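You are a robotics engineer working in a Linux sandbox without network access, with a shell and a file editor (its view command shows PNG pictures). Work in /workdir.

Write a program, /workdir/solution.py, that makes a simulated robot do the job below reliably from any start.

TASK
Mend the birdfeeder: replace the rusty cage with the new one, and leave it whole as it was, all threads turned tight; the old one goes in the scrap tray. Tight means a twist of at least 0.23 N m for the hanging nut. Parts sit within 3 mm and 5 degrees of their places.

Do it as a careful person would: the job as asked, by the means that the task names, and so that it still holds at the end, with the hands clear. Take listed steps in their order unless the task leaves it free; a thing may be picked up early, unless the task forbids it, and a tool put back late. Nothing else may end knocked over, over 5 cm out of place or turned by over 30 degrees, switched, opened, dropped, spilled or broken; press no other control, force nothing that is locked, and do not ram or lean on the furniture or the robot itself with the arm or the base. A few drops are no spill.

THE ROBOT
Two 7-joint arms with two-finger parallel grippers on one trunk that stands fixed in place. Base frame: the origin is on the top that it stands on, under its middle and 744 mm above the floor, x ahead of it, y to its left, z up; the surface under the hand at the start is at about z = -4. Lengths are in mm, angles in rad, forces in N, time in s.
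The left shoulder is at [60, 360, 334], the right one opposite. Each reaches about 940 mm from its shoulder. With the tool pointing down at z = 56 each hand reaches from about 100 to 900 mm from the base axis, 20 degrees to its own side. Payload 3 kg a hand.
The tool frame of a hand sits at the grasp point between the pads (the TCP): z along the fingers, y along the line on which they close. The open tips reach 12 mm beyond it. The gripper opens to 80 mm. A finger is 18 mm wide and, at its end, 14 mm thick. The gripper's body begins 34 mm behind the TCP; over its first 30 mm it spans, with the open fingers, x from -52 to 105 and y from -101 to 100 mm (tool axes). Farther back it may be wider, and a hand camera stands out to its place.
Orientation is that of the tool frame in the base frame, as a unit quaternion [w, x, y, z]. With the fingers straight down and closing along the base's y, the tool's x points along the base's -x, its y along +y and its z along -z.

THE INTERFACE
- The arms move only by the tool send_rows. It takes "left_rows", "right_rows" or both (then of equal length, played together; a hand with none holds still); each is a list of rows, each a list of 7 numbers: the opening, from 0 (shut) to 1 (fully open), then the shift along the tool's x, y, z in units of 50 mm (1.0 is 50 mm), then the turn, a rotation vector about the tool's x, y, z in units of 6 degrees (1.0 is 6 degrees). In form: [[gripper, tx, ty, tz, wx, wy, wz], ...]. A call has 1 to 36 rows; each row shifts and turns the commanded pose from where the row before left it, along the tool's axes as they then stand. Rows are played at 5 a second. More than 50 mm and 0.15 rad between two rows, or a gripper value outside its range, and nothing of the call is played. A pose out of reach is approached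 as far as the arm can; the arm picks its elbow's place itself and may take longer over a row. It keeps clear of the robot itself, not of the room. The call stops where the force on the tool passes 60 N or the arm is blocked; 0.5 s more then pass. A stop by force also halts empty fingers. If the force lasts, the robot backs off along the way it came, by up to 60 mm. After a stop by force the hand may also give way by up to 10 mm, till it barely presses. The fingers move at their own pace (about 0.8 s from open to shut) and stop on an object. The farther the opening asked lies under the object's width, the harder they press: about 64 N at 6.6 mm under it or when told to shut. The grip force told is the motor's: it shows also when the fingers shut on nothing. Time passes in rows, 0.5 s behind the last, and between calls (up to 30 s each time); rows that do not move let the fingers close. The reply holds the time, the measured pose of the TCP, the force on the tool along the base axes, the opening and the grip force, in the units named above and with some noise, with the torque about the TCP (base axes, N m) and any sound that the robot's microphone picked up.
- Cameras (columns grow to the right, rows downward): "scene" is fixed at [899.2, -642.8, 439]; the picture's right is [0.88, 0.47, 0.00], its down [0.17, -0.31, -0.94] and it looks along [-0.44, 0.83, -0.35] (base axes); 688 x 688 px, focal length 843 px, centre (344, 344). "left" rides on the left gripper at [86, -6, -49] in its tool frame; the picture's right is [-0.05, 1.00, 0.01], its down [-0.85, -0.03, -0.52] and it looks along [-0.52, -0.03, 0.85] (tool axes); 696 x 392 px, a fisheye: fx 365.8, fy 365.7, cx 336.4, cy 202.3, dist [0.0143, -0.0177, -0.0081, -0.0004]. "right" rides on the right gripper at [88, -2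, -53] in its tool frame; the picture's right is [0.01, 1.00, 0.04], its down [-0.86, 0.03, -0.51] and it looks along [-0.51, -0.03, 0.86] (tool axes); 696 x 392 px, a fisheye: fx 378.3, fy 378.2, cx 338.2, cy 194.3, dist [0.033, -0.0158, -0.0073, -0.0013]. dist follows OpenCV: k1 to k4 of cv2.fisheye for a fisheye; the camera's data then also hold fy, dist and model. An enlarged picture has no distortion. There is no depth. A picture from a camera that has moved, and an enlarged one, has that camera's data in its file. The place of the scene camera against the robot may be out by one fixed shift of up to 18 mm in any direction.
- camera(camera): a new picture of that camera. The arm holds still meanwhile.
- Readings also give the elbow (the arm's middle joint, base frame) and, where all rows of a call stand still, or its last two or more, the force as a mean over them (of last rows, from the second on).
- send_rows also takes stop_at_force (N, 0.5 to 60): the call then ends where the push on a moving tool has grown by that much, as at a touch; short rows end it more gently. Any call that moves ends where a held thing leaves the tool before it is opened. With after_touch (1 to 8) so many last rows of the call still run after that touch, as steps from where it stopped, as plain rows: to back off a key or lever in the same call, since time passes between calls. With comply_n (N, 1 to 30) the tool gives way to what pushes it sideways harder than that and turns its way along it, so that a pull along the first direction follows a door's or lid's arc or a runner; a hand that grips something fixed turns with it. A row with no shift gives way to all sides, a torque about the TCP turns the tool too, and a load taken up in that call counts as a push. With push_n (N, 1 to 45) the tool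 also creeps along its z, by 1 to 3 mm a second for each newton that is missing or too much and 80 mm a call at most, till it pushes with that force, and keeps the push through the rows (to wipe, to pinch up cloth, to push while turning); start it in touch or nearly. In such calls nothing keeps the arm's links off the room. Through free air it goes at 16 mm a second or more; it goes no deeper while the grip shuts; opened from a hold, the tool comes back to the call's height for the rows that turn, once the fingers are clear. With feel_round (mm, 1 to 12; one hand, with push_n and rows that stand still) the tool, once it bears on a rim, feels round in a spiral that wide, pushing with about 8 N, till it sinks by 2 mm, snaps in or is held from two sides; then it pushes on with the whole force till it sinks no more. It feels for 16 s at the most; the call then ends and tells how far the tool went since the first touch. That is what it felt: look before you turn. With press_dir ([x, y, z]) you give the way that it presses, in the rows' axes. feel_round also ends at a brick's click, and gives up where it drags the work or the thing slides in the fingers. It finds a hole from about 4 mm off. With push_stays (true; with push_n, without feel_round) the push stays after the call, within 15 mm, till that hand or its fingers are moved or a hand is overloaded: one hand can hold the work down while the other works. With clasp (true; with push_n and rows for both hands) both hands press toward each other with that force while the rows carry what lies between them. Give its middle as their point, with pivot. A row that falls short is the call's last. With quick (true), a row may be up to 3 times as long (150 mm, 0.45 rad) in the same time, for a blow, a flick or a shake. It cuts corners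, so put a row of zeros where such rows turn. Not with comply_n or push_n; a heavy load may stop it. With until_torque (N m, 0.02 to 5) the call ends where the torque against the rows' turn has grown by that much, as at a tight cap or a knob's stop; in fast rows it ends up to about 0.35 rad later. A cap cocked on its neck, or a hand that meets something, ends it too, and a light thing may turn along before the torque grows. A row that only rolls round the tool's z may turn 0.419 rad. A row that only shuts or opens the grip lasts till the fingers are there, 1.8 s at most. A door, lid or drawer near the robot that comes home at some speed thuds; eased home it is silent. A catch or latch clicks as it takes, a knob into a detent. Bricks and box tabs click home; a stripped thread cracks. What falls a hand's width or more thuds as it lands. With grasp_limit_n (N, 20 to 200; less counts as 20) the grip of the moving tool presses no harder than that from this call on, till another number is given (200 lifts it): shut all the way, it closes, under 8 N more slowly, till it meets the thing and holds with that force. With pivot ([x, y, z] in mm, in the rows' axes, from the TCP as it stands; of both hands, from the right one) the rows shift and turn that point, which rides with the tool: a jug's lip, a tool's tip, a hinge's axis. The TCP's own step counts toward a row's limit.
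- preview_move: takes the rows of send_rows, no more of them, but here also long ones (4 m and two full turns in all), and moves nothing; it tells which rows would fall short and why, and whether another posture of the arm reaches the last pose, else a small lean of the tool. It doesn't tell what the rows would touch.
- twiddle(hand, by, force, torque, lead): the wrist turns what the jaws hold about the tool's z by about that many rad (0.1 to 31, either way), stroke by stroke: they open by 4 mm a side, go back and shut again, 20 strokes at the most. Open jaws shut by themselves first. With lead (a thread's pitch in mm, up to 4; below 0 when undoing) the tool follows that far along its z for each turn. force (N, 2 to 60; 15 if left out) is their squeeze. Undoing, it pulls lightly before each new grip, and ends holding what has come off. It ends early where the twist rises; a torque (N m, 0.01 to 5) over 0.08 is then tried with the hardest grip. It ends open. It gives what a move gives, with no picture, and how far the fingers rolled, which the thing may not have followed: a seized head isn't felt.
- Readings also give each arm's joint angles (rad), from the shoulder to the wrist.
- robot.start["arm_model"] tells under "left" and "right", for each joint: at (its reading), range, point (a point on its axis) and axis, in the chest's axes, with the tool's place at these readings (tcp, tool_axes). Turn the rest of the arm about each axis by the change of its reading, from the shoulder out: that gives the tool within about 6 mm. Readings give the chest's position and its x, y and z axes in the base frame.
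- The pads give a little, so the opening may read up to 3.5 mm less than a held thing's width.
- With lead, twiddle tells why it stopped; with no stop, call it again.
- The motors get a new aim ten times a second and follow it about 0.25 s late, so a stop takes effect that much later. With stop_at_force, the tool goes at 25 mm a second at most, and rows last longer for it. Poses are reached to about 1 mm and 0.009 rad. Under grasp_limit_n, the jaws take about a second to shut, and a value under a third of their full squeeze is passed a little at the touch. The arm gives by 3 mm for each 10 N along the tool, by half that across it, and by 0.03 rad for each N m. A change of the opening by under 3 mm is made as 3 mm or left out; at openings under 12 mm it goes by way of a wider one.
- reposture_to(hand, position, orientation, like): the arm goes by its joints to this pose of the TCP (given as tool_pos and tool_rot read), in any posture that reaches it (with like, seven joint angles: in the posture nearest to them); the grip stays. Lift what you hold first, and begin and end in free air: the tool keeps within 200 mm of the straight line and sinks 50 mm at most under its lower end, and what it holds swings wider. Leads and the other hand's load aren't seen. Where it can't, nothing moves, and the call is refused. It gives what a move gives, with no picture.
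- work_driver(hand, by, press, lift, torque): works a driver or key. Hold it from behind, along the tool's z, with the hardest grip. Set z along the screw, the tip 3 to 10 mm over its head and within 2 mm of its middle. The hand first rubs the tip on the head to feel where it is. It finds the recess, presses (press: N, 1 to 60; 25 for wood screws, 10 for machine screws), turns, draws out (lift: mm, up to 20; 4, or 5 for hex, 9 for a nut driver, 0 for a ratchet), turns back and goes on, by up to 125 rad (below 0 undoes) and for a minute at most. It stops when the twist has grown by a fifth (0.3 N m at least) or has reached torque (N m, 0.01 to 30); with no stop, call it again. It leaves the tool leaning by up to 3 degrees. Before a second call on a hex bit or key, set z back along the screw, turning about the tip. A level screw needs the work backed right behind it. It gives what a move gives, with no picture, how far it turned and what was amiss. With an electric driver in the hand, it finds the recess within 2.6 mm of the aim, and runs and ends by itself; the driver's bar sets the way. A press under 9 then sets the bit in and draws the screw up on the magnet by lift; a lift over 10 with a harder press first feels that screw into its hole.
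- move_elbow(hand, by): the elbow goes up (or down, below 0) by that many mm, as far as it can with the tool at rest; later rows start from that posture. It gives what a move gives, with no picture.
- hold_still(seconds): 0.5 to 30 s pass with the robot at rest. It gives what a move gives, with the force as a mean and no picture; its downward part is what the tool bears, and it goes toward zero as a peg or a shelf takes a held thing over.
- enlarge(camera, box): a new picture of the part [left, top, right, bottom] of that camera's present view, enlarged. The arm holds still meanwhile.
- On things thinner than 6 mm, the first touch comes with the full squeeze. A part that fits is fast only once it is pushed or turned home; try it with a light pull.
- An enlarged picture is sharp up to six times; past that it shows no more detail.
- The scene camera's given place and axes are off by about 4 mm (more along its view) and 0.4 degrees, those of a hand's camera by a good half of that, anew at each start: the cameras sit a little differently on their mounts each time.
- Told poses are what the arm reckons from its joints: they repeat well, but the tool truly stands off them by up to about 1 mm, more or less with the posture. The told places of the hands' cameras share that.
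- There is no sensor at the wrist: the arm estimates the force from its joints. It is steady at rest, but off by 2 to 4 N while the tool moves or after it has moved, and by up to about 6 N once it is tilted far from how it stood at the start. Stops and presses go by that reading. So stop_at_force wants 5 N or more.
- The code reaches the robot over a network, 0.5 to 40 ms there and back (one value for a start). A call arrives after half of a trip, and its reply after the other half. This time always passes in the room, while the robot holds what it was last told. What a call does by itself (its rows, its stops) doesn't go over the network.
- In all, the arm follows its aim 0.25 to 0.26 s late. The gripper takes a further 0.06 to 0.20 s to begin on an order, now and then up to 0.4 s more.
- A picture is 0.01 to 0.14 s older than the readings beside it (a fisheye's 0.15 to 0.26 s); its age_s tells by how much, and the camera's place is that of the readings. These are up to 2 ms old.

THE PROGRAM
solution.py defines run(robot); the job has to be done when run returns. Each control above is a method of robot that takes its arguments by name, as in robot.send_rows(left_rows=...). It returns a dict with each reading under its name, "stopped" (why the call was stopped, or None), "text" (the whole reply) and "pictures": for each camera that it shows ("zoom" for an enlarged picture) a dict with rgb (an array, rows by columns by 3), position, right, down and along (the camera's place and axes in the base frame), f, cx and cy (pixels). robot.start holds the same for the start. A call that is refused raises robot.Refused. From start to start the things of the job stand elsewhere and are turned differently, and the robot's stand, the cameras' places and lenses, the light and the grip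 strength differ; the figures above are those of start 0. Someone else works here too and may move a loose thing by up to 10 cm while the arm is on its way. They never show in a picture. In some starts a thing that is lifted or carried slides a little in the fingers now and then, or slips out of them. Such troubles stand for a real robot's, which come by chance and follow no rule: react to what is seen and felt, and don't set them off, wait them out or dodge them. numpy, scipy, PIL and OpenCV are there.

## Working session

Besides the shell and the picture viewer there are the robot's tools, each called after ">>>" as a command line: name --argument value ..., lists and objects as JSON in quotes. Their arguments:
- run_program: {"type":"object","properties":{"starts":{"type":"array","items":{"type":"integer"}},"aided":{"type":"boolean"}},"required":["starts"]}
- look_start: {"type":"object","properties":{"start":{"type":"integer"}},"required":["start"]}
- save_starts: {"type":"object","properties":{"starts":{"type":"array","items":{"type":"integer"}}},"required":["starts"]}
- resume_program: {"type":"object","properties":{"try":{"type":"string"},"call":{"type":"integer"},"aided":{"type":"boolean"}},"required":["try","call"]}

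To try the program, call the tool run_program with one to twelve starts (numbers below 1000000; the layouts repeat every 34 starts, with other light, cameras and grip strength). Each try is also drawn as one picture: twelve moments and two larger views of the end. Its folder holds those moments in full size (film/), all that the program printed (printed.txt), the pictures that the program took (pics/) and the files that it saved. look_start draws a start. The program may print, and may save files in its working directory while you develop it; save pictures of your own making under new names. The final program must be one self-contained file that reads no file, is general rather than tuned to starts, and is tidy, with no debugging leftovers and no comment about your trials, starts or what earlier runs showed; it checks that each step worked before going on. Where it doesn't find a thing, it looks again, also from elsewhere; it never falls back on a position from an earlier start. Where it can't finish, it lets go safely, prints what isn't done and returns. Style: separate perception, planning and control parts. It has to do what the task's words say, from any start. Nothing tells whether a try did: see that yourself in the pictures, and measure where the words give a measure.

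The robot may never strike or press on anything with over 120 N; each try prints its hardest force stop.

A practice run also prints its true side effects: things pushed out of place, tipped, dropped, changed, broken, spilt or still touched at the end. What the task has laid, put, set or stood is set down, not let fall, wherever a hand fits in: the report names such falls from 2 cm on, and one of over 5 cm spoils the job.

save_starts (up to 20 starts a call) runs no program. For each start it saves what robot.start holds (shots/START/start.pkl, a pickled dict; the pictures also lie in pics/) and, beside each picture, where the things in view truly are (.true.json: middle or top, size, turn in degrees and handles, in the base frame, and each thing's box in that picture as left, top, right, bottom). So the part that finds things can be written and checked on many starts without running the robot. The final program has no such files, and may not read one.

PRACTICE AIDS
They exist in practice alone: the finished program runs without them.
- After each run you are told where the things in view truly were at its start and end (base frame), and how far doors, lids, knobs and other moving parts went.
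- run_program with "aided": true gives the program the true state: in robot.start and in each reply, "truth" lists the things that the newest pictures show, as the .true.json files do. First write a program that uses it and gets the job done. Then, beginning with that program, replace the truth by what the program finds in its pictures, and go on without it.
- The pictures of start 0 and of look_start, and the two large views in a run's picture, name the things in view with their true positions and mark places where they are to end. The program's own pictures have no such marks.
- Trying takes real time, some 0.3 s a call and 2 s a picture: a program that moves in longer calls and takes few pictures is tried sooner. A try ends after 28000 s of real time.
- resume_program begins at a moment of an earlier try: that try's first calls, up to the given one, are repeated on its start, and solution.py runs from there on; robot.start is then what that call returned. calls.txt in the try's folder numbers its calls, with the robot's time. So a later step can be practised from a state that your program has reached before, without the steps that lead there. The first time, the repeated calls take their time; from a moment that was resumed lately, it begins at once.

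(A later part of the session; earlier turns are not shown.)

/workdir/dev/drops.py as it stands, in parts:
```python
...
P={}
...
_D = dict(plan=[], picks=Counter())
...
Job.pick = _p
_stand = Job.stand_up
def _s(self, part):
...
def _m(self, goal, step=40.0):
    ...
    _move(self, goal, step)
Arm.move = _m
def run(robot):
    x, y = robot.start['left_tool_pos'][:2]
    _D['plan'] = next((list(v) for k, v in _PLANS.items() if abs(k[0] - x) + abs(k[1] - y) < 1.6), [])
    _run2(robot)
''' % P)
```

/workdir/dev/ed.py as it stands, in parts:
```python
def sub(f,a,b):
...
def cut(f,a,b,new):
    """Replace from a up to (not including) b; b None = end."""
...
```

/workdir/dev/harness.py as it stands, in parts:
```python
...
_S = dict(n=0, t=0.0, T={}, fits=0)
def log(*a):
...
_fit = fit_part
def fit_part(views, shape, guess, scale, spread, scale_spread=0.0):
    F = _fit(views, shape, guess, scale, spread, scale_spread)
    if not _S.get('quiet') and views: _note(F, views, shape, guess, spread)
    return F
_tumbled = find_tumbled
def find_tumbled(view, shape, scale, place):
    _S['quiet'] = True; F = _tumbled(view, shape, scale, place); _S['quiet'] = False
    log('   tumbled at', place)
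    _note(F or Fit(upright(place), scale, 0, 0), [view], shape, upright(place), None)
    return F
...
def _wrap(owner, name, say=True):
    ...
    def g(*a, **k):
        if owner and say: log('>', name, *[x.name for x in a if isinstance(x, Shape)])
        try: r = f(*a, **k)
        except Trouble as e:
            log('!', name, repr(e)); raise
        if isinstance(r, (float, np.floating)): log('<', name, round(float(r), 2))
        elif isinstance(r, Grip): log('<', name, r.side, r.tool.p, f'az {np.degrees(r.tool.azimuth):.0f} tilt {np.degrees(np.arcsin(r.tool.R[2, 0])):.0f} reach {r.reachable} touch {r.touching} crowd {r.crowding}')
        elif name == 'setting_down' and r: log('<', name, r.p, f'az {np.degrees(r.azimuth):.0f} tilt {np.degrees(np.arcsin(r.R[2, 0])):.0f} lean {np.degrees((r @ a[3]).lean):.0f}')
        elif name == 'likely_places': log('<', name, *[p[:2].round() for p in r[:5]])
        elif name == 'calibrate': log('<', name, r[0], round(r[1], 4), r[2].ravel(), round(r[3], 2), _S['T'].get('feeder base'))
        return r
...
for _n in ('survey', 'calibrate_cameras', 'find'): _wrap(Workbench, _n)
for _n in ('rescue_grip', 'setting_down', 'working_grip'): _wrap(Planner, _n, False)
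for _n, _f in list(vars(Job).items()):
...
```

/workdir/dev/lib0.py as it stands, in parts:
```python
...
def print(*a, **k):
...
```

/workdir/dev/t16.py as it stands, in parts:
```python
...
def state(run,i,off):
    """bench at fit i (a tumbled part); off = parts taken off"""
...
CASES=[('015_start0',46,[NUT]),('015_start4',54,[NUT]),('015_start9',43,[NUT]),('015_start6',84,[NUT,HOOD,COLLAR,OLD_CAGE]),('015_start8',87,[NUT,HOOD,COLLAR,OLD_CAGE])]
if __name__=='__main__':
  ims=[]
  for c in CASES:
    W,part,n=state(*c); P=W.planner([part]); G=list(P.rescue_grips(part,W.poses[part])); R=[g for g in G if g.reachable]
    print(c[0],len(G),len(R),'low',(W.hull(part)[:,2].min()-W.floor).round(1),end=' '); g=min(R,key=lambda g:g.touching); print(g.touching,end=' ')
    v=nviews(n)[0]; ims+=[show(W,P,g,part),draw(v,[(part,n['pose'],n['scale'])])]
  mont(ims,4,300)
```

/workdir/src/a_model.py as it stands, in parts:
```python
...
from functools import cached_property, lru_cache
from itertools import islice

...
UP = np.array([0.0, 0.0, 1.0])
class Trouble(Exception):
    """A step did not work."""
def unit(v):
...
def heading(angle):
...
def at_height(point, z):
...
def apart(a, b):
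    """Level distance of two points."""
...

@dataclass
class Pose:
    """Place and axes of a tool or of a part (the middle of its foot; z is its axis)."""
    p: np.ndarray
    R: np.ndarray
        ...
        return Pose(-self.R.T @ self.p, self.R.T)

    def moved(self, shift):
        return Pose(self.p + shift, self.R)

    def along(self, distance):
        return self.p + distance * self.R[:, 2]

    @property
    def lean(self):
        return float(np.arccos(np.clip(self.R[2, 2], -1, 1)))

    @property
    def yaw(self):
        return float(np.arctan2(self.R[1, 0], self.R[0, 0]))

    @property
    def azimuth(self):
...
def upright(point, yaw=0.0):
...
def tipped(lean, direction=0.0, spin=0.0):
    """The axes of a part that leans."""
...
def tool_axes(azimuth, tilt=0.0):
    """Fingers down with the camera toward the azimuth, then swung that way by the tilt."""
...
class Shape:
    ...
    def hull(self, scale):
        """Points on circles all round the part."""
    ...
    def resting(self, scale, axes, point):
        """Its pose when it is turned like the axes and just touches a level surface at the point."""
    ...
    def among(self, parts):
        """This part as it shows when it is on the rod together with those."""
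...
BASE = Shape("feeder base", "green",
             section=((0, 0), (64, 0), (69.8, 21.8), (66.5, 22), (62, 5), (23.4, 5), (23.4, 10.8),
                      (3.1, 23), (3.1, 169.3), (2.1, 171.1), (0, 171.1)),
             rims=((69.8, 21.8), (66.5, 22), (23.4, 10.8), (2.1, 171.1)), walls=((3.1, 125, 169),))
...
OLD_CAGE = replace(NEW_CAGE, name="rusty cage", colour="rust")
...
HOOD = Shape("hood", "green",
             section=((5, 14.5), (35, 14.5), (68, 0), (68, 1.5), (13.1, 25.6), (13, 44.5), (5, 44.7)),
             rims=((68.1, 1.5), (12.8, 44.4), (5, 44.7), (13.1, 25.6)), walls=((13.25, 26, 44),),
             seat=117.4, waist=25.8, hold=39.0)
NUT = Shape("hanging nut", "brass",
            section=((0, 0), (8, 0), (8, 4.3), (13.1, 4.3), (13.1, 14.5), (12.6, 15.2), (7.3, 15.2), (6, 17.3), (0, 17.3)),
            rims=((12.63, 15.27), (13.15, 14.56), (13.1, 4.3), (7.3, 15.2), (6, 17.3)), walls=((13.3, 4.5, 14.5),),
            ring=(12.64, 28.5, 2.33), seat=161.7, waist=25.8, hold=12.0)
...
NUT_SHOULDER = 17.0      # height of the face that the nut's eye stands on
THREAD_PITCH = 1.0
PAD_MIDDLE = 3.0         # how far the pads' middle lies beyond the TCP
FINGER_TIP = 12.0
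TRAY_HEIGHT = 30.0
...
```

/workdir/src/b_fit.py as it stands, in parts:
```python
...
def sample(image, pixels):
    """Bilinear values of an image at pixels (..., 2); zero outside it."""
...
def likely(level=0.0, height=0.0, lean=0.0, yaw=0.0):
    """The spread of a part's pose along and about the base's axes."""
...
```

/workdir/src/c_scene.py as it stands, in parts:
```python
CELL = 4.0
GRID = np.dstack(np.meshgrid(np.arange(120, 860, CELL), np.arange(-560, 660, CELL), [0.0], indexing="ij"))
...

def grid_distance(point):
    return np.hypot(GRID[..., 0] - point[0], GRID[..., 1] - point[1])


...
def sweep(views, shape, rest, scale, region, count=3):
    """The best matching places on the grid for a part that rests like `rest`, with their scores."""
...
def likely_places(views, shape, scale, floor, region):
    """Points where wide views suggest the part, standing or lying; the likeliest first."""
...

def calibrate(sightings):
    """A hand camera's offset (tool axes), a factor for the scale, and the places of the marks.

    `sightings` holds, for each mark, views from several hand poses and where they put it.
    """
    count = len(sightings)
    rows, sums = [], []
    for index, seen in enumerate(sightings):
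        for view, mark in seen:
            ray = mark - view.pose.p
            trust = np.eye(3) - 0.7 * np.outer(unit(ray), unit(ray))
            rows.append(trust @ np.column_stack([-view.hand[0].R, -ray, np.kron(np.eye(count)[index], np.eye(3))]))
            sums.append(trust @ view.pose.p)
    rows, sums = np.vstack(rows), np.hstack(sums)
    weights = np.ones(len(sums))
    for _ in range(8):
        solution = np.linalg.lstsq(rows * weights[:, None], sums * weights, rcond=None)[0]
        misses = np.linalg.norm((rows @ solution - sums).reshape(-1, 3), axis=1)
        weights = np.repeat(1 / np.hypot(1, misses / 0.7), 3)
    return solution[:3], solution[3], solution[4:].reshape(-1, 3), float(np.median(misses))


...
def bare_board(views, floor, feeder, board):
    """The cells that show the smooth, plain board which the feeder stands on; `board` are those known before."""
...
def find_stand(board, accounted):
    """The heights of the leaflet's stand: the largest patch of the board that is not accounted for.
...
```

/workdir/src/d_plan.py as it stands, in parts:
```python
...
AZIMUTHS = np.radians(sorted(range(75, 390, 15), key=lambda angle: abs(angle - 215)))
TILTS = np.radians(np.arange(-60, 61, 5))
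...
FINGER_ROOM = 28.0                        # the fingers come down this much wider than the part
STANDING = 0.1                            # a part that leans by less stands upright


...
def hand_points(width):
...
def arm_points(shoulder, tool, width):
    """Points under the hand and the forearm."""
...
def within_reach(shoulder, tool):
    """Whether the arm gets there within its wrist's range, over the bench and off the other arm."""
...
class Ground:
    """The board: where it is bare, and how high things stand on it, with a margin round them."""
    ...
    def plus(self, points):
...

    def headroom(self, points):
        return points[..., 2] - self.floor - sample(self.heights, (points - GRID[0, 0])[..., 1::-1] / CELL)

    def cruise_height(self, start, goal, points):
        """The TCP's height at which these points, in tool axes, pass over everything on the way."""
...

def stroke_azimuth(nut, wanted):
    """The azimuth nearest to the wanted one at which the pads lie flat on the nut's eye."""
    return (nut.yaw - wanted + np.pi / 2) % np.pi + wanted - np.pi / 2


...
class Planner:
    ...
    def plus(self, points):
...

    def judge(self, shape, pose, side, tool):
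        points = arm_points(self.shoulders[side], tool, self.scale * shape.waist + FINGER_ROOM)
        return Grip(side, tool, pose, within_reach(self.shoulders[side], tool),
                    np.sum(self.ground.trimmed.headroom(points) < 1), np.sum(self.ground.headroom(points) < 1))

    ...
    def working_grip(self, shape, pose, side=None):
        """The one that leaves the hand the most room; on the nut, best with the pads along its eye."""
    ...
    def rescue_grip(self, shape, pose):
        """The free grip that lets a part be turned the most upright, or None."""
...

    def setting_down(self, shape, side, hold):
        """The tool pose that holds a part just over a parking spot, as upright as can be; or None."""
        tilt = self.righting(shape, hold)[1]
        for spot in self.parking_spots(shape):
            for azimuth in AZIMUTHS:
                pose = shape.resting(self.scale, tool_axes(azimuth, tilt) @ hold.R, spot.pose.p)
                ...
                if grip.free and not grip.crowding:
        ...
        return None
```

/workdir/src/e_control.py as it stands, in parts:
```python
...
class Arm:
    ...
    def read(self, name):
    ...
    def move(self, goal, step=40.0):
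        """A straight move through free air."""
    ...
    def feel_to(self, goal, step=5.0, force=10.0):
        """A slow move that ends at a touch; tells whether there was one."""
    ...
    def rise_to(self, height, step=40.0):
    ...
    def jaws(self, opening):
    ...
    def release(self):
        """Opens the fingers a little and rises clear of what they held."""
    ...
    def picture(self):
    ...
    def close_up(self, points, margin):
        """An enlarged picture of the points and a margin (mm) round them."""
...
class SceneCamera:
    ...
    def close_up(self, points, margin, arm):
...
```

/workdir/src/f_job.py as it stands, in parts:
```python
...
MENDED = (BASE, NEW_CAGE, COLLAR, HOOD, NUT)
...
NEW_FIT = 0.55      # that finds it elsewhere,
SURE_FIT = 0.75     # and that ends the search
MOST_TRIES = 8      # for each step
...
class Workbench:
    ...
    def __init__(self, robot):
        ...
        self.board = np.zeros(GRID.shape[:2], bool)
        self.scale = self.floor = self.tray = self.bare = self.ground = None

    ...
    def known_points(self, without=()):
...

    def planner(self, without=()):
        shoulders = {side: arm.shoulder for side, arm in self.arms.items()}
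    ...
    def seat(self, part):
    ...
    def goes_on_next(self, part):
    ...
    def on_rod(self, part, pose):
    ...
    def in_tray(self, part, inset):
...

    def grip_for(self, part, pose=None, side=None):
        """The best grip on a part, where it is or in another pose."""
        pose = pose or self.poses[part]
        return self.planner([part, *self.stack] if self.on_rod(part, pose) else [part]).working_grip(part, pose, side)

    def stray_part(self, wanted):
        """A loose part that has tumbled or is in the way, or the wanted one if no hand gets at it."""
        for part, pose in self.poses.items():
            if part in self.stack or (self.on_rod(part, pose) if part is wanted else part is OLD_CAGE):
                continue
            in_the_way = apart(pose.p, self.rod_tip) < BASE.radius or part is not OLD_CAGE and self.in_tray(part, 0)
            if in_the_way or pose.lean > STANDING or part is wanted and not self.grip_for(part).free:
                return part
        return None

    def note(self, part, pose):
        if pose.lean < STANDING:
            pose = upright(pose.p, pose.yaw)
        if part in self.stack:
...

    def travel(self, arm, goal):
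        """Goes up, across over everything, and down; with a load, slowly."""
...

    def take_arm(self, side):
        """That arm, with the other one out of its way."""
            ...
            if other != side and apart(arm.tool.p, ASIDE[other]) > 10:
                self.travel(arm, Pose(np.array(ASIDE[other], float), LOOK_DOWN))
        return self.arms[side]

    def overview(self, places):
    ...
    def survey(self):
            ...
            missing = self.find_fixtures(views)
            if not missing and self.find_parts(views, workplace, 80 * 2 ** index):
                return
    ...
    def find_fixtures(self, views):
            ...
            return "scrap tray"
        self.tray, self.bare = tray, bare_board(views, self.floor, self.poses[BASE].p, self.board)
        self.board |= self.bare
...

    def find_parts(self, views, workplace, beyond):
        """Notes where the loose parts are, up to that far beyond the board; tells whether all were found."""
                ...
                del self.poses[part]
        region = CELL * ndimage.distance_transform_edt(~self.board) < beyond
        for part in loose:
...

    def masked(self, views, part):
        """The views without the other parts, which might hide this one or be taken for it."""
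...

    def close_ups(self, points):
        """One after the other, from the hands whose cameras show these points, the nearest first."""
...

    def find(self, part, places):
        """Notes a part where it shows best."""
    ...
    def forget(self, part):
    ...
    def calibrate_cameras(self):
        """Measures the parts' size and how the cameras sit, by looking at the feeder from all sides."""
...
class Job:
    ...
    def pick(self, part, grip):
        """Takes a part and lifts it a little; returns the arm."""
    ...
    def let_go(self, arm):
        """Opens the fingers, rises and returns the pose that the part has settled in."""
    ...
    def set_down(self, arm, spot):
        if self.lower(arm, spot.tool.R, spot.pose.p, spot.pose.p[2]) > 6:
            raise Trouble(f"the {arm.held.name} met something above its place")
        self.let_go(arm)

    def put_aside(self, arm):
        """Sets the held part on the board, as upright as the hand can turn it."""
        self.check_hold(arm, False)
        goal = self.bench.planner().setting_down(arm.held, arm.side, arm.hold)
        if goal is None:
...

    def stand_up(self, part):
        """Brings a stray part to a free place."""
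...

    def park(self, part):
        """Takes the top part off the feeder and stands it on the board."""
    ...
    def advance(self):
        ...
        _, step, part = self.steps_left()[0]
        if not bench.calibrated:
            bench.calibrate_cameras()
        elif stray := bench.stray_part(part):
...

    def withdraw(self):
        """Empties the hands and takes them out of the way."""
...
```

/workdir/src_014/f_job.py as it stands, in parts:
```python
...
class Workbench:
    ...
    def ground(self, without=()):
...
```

View /workdir/dev/a.png

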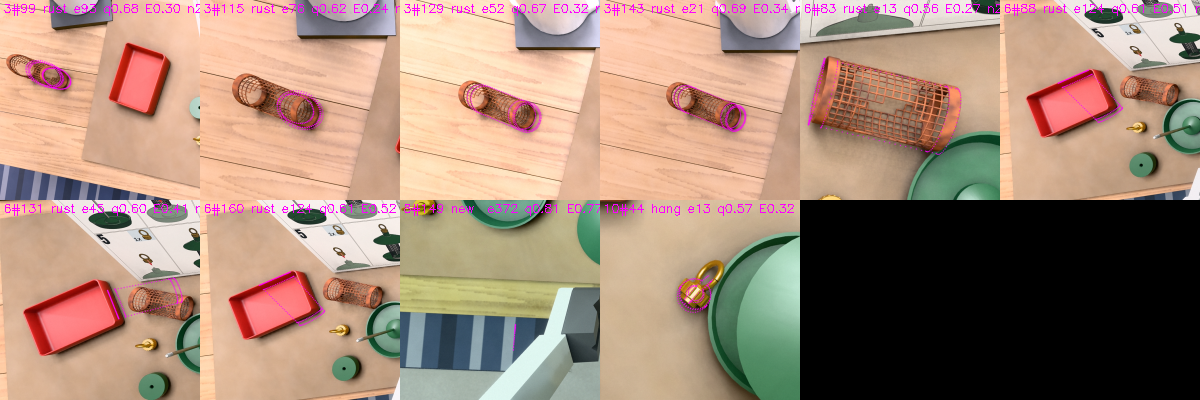

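```bash
cd /workdir && python3 - <<'EOF'
exec(open('dev/ed.py').read())
cut('c','def find_tumbled(','def calibrate(','''def find_tumbled(views, shape, scale, place):
    """The best fit, in close-ups, of a part that rests in any way near a place; or None."""
    def fit_from(pose):
        leaning = 0.15 if pose.lean > STANDING else 0
        spin = [0, 0, 0, *0.4 * pose.R[:, 2]]
        return fit_part(views, shape, pose, scale, np.column_stack([likely(4, 6, leaning, leaning), spin]))

    def evidence(fit):
        return fit.evidence * (1.03 if fit.pose.lean < 0.01 else 1)

    guesses, near = [], grid_distance(place) < 25 + shape.height / 2
    for lean, count in ((0, 1), (0.35, 5), (0.7, 8), (1.15, 10), (1.57, 14), (2.0, 10), (2.5, 8), (np.pi, 1)):
        if not (shape.reversible and lean > 1.6):
            turns = [tipped(lean, direction, spin) for direction in np.arange(count) * 2 * np.pi / count
                     for spin in ((0, 1.05, 2.1) if shape.ring else (0,))]
            found = [guess for axes in turns
                     for guess in sweep(views, shape, shape.resting(scale, axes, place[2] * UP), scale, near, 1)]
            guesses += sorted(found, key=lambda guess: -guess[0])[:2]
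    fits = sorted((fit_from(pose) for _, pose in guesses), key=evidence)[-3:]
    return max(fits + [fit_from(fit.pose) for fit in fits], key=evidence, default=None)


''')
sub('d','STANDING = 0.1                            # a part that leans by less stands upright\n','')
sub('a','THREAD_PITCH = 1.0\n','THREAD_PITCH = 1.0\nSTANDING = 0.1           # a part that leans by less stands upright\n')
sub('d','''    def judge(self, shape, pose, side, tool):
        points = arm_points(self.shoulders[side], tool, self.scale * shape.waist + FINGER_ROOM)
''','''    def judge(self, shape, pose, side, tool, shut=False):
        points = arm_points(self.shoulders[side], tool, 0 if shut else self.scale * shape.waist + FINGER_ROOM)
''')
sub('d','''    def headroom(self, points):
        return points[..., 2] - self.floor - sample(self.heights, (points - GRID[0, 0])[..., 1::-1] / CELL)
''','''    def headroom(self, points):
        return points[..., 2] - self.floor - under(points, self.heights)
''')
sub('c','def grid_distance(point):','''def under(points, layer):
    """The values of a layer of the grid under these points."""
    return sample(np.asarray(layer, np.float32), (points - GRID[0, 0])[..., 1::-1] / CELL)


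def grid_distance(point):''')
sub('d','''

@dataclass
class Grip:''','''
    def way_out(self, points):
        """The shift that gets a hemmed-in thing farthest from all others, without leaving the board."""
        gap = CELL * (ndimage.distance_transform_edt(self.heights == 0) - ndimage.distance_transform_edt(self.heights))
        return max((60 * heading(angle) for angle in np.radians(range(0, 360, 10))),
                   key=lambda shift: sum(under(points + share * shift, gap).min() for share in (0.25, 0.5, 1))
                   + 30 * under(points + shift, self.bare).mean())


@dataclass
class Grip:''')
sub('d','''def stroke_azimuth(''','''def viewing_poses(shoulder, mount, place, feeder):
    """Two tool poses whose camera looks down on a place, from the side away from the feeder; or None."""
    away = np.arctan2(*(place - feeder)[1::-1])
    for axes in (tool_axes(azimuth, 0.5) for azimuth in AZIMUTHS):
        tools = [Pose(place + 340 * UP + 85 * heading(away + turn) - axes @ mount.p, axes) for turn in (-0.9, 0.9)]
        if all(within_reach(shoulder, tool) for tool in tools):
            return tools
    return None


def stroke_azimuth(''')
sub('d','''    def setting_down(self''','''    def drawing_out(self, shape, pose):
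        """Shut fingers that bear on a low part just behind its top, and the shift to draw it out by; or None."""
        body = pose.place(shape.hull(self.scale))
        shift, height = self.ground.way_out(body), np.ptp(body[:, 2])
        top = at_height(body.mean(0), body[:, 2].max()) - 0.22 * height * unit(shift)
        if height > 70:
            return None
        for tilt, side, azimuth in product(sorted(TILTS, key=abs), self.shoulders, AZIMUTHS):
            axes = tool_axes(azimuth, tilt)
            tool = Pose(top - axes @ (-9 * np.sign(tilt), 0, FINGER_TIP), axes)
            stroke = (self.judge(shape, pose, side, tool.moved(share * shift), shut=True) for share in (0, 0.5, 1))
            if all(grip.free and not grip.crowding for grip in stroke):
                return side, tool, shift
        return None

    def setting_down(self''')
sub('a','from itertools import islice','from itertools import islice, product')
# workbench
cut('f','    def planner(self','    @property\n    def rod_tip','''    def planner(self, without=(), hooded=False):
        """Plans among all things but some; if `hooded`, as if the hood were on already."""
        shoulders = {side: arm.shoulder for side, arm in self.arms.items()}
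        planner = Planner(self.ground.plus(self.known_points(without)), shoulders, self.scale, self.poses[BASE].p)
        return planner.plus(self.seat(HOOD) + HOOD.hull(self.scale)) if hooded else planner

''')
cut('f','    def grip_for(self','    def note(self','''    def grip_for(self, part, pose=None, side=None):
        """The best grip on a part, where it is or in another pose. The nut goes on after all the others."""
        pose = pose or self.poses[part]
        if self.on_rod(part, pose):
            planner = self.planner([part, *self.stack])
        else:
            planner = self.planner(MENDED[1:], hooded=True) if part is NUT else self.planner([part])
        return planner.working_grip(part, pose, side)

    def is_astray(self, part, wanted):
        """Whether a part has tumbled, lies in the way, or can't be gripped when its turn comes."""
        pose = self.poses[part]
        if part in self.stack or (self.on_rod(part, pose) if part is wanted else part is OLD_CAGE):
            return False
        in_the_way = apart(pose.p, self.rod_tip) < BASE.radius or part is not OLD_CAGE and self.in_tray(part, 0)
        return in_the_way or pose.lean > STANDING or part in (wanted, NUT) and not self.grip_for(part).free

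''')
cut('f','    def travel(self','    def take_arm','''    def cross(self, arm, goal):
        """Goes up and across, over everything, till it is at or above the goal; with a load, slowly."""
        points, pace = hand_points(arm.width), 20.0 if arm.held else 40.0
        if arm.held:
            points = np.vstack([points, arm.hold.place(arm.held.hull(self.scale))])
        height = self.planner().ground.cruise_height(arm.tool, goal, points) if self.ground else goal.p[2]
        if apart(arm.tool.p, goal.p) < 15 and abs(arm.tool.azimuth - goal.azimuth) < 0.3:
            height = min(height, max(arm.tool.p[2], goal.p[2]))
        arm.rise_to(height, 0.7 * pace)
        arm.move(Pose(at_height(goal.p, max(height, goal.p[2])), goal.R), pace)

    def travel(self, arm, goal):
        """Crosses and comes down; a load feels its way, in case something has been put there."""
        self.cross(arm, goal)
        if arm.tool.p[2] > goal.p[2] + 1.5:
            if not arm.held:
                arm.move(goal, 20)
            elif arm.feel_to(goal, force=12):
                raise self.obstructed(arm)

    def obstructed(self, arm):
        """Marks the place under the held part as taken, and returns the trouble to report."""
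        self.ground = self.ground.plus((arm.tool @ arm.hold).place(arm.held.hull(self.scale)))
        return Trouble(f"the {arm.held.name} met something above its place")

''')
sub('f','''LOOK_DOWN))
        return [arm.picture()''','''LOOK_DOWN))
            arm.jaws(1.0)
        return [arm.picture()''')
sub('f','if not missing and self.find_parts(views, workplace, 80 * 2 ** index):','if not missing and (not self.calibrated or self.find_parts(views, workplace, 40 * 3 ** index)):')
cut('f','        self.tray, self.bare = tray','    def find_parts','''        bare = bare_board(views, self.floor, self.poses[BASE].p, self.board)
        if not bare.any():
            return "board"
        self.tray, self.board = tray, self.board | bare
        things = Ground(self.floor, bare, 0 * bare).plus(self.known_points()).heights > 0
        self.ground = Ground(self.floor, bare, find_stand(self.board, bare | things))
        return None

''')
sub('f','self.tray = self.bare = self.ground','self.tray = self.ground')
cut('f','        region = CELL * ndimage.distance_transform_edt(~self.board)','    def masked','''        region = (CELL * ndimage.distance_transform_edt(~self.board) < beyond) & (self.ground.heights < 2 * beyond)
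        for part in loose:
            if part not in self.poses:
                places = likely_places(self.masked(views, part), part, self.scale, self.floor, region)
                self.find(part, places[:3] + [at_height(workplace, self.floor)])
        return all(part in self.poses for part in loose)

''')
cut('f','    def close_ups(self','    def find(self','''    def inspect(self, part, place):
        """Two close-ups, from above, of a place where the part may be; none if no hand gets there."""
        for arm in sorted(self.arms.values(), key=lambda arm: apart(arm.shoulder, place)):
            if tools := viewing_poses(arm.shoulder, arm.mount, place, self.rod_tip):
                self.take_arm(arm.side)
                for tool in tools:
                    self.cross(arm, tool)
                    yield arm.close_up(place + part.hull(self.scale), 15 + part.height / 2)
                return

    def close_fits(self, part, places):
        """Fits of a part on the rod, which it may have slid down, and then at these places."""
        if self.goes_on_next(part):
            views, seated = list(self.inspect(part, self.seat(part))), upright(self.seat(part) + 2 * UP)
            yield fit_part(views, part.among(self.stack), seated, self.scale, likely(3, 3, 0.06, 0.8))
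        for place in places:
            views = self.masked(list(self.inspect(part, place)), part)
            if views and (fit := find_tumbled(views, part, self.scale, place)):
                yield fit

''')
sub('f','SURE_FIT = 0.75 ','SURE_FIT = 0.7  ')
sub('f','''            raise Trouble(f"the {arm.held.name} met something above its place")
        self.let_go(arm)''','''            raise self.bench.obstructed(arm)
        self.let_go(arm)''')
sub('f','goal = self.bench.planner().setting_down(','goal = self.bench.planner(hooded=arm.held is NUT).setting_down(')
cut('f','    def stand_up(self','    def park(self','''    def recover(self, part):
        """Carries a stray part to a free place, or else draws it out; tells whether a hand got at it."""
        planner, pose = self.bench.planner([part]), self.bench.poses[part]
        if grip := planner.rescue_grip(part, pose):
            self.put_aside(self.pick(part, grip))
        elif stroke := planner.drawing_out(part, pose):
            self.draw_out(part, *stroke)
        else:
            return False
        return True

    def draw_out(self, part, side, tool, shift):
        arm = self.bench.take_arm(side)
        arm.jaws(0.0)
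        self.bench.travel(arm, tool.moved(12 * UP))
        self.bench.forget(part)
        arm.feel_to(tool.moved(-8 * UP), 1.0, 5)
        arm.feel_to(arm.tool.moved(shift), 3.0, 25)
        arm.release()

''')
cut('f','''        if not bench.calibrated:
            bench.calibrate_cameras()''','    def withdraw','''        strays = [other for other in bench.poses if bench.is_astray(other, part)]
        if not bench.calibrated:
            bench.calibrate_cameras()
        elif not any(map(self.recover, strays)):
            if part not in strays:
                step(part)
            elif bench.stack[-1] is HOOD:      # its brim keeps the hands off the part
                self.park(HOOD)
            else:
                bench.forget(part)
                raise Trouble(f"no hand gets at the {part.name}")
        return True

''')
h='dev/harness.py'
sub(h,"""def find_tumbled(view, shape, scale, place):
    _S['quiet'] = True; F = _tumbled(view,""","""def find_tumbled(views, shape, scale, place):
    _S['quiet'] = True; F = _tumbled(views,""")
sub(h,"[view], shape","views, shape")
sub(h,"'setting_down', 'working_grip'","'setting_down', 'working_grip', 'drawing_out'")
sub(h,"        elif name == 'likely_places'","        elif name == 'drawing_out': log('<', name, r and (r[0], r[1].p, round(np.degrees(r[1].azimuth)), round(np.degrees(np.arcsin(r[1].R[2, 0]))), r[2]))\n        elif name == 'likely_places'")
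s=open('dev/drops.py').read().replace('stand_up','recover'); s=s.replace("Arm.move = _m\n","""Arm.move = _m
_feel = Arm.feel_to
def _ft(self, goal, step=5.0, force=10.0):
    if force == 12 and any(i[:3] == (self.held.name, _D['picks'][self.held.name], 'd') for i in _D['plan']) and not _D.get('rescue'): _m(self, goal)
    return _feel(self, goal, step, force)
Arm.feel_to = _ft
"""); open('dev/drops.py','w').write(s)
t='dev/t16.py'
cut(t,"if __name__=='__main__':\n  ims",None,'''if __name__=='__main__':
  def d(t): return f"{t.p} az{np.degrees(t.azimuth):.0f} t{np.degrees(np.arcsin(t.R[2,0])):.0f}"
  for c in CASES:
    W,part,n=state(*c); W.poses[part]=W.poses[part].moved(UP*(W.floor-W.hull(part)[:,2].min()))
    for wo in ([part],[part,HOOD])[:1+(c[0][-1]=='9')]:
      t=time.time(); P=W.planner(wo); g=P.rescue_grip(part,W.poses[part]); s=P.drawing_out(part,W.poses[part])
      print(c[0],g and g.side+d(g.tool),'|',s and (s[0],d(s[1]),s[2]),round(time.time()-t,1))
  A=W.arms
  for x in (150,250,400,550,700,800): print(x,[''.join(s[0]+('%d'%np.degrees(t[0].azimuth)) for s in A if (t:=viewing_poses(A[s].shoulder,A[s].mount,np.array([x,y,0.]),W.rod_tip))) for y in (-550,-400,-200,50,250,400,520)])
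  print([[bool(viewing_poses(A[s].shoulder,A[s].mount,np.array([x,y,170.]),np.array([x,y,0.]))) for s in A] for x,y in ((480,-40),(580,-40),(580,150),(580,50))])
''')
EOF
python3 dev/t16.py;  python3 dev/t11.py 013_start{0,3,4,5,6,8} 014_start{1,2,9,10,11,12,13,14,15,16,17} | sed 's#/0/0##g' | grep -E '/|STRAY|!|rror'
```

```text
015_start0 None | ('left', '[ 504.5  -141.81   44.49] az150 t0', array([ 51.96, -30.  ,   0.  ])) 0.1
015_start4 right[550.16 -85.41  22.42] az305 t-10 | ('right', '[551.79 -71.55  57.22] az240 t-15', array([ 10.42, -59.09,   0.  ])) 0.2
015_start9 None | None 0.4
015_start9 None | ('left', '[550.82  24.68  45.43] az330 t-20', array([ 56.38, -20.52,   0.  ])) 0.2
015_start6 None | ('right', '[450.89  35.64  72.57] az255 t-5', array([ 10.42, -59.09,   0.  ])) 0.2
015_start8 None | ('left', '[394.91 299.45  76.05] az195 t40', array([ 51.96, -30.  ,   0.  ])) 0.4
150 ['', '', 'l285', 'l180r210', 'r75', '', '']
250 ['', '', 'l300r210', 'l210r210', 'l180', '', '']
400 ['', 'r210', 'l210r210', 'l210r210', 'l210', 'l165', '']
550 ['', 'r210', 'l315r210', 'l210r135', 'l210', 'l165', 'l105']
700 ['', 'r270', 'l330r285', 'l345r345', 'l75', 'l90', '']
800 ['', 'r300', 'r330', 'l345', 'l360', '', '']
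[[True, True], [True, True], [True, True], [True, True]]Traceback (most recent call last):
  File "/workdir/dev/t11.py", line 10, in <module>
    g=W.grip_for(p); s=W.stray_part(p); out+=[d(g),d(W.grip_for(p,upright(W.seat(p)),g.side)),'STRAY' if s else '']; W.stack.append(p); W.poses[p]=upright(W.seat(p))
                       ^^^^^^^^^^^^
AttributeError: 'Workbench' object has no attribute 'stray_part'
```

```bash
cd /workdir && wc -l src/*.py && ls dev runs | head -80 && cat dev/t11.py
```

```text
  195 src/a_model.py
  312 src/b_fit.py
  163 src/c_scene.py
  264 src/d_plan.py
  140 src/e_control.py
  627 src/f_job.py
 1701 total
dev:
a.png
b.png
ba.py
drops.py
e1.py
e2.py
e3.py
e4.py
e5.py
e6.py
e7.py
e8.py
ed.py
harness.py
ik.py
inject.py
kv.py
lib0.py
m0.png
m1.png
mk.sh
mont.py
nv.py
pv.py
refit.py
show.sh
slides.py
t1.py
t10.py
t11.py
t12.py
t13.py
t14.py
t15.py
t16.py
t17.py
t18.py
t2.py
t3.py
t4.py
t5.py
t6.py
t7.py
t8.py
t9.py
tq.py
tum.py

runs:
002_start0
003_start1
004_start1
005_start1
006_start1
007_start1
008_start1
009_start1
010_start0
010_start10
010_start11
010_start13
010_start14
010_start2
010_start4
010_start8
011_start11
011_start13
011_start14
011_start2
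012_start1
012_start14
012_start4
012_start8
013_start0
013_start14
013_start2
013_start3
013_start4
013_start5
exec(open('dev/t9.py').read().split("def show")[0])
def d(g): return g and f"{g.side[0]}{np.degrees(g.tool.azimuth):.0f}{'' if g.reachable else '!'}/{g.touching}/{g.crowding}"
for run in sys.argv[1:]:
    W,V=bench_at(run,first_park(run)); t=time.time(); out=[]
    for p in (NUT,HOOD,COLLAR):
        s=W.planner().plus(W.tray_middle+OLD_CAGE.hull(W.scale)).parking(W.stack[:1:-1])
        out+=[d(W.grip_for(p,side=s.side)),str(s.pose.p[:2].astype(int))+d(s)]; W.stack.remove(p); W.poses[p]=upright(s.pose.p,s.tool.azimuth)
    out+=['|',d(W.grip_for(OLD_CAGE)),d(W.grip_for(OLD_CAGE,upright(W.tray_middle))),'|']; W.stack.remove(OLD_CAGE); W.poses[OLD_CAGE]=upright(W.tray_middle)
    for p in MENDED[1:]:
        g=W.grip_for(p); s=W.stray_part(p); out+=[d(g),d(W.grip_for(p,upright(W.seat(p)),g.side)),'STRAY' if s else '']; W.stack.append(p); W.poses[p]=upright(W.seat(p))
    print(run[9:],*out,f'{time.time()-t:.0f}s')
```

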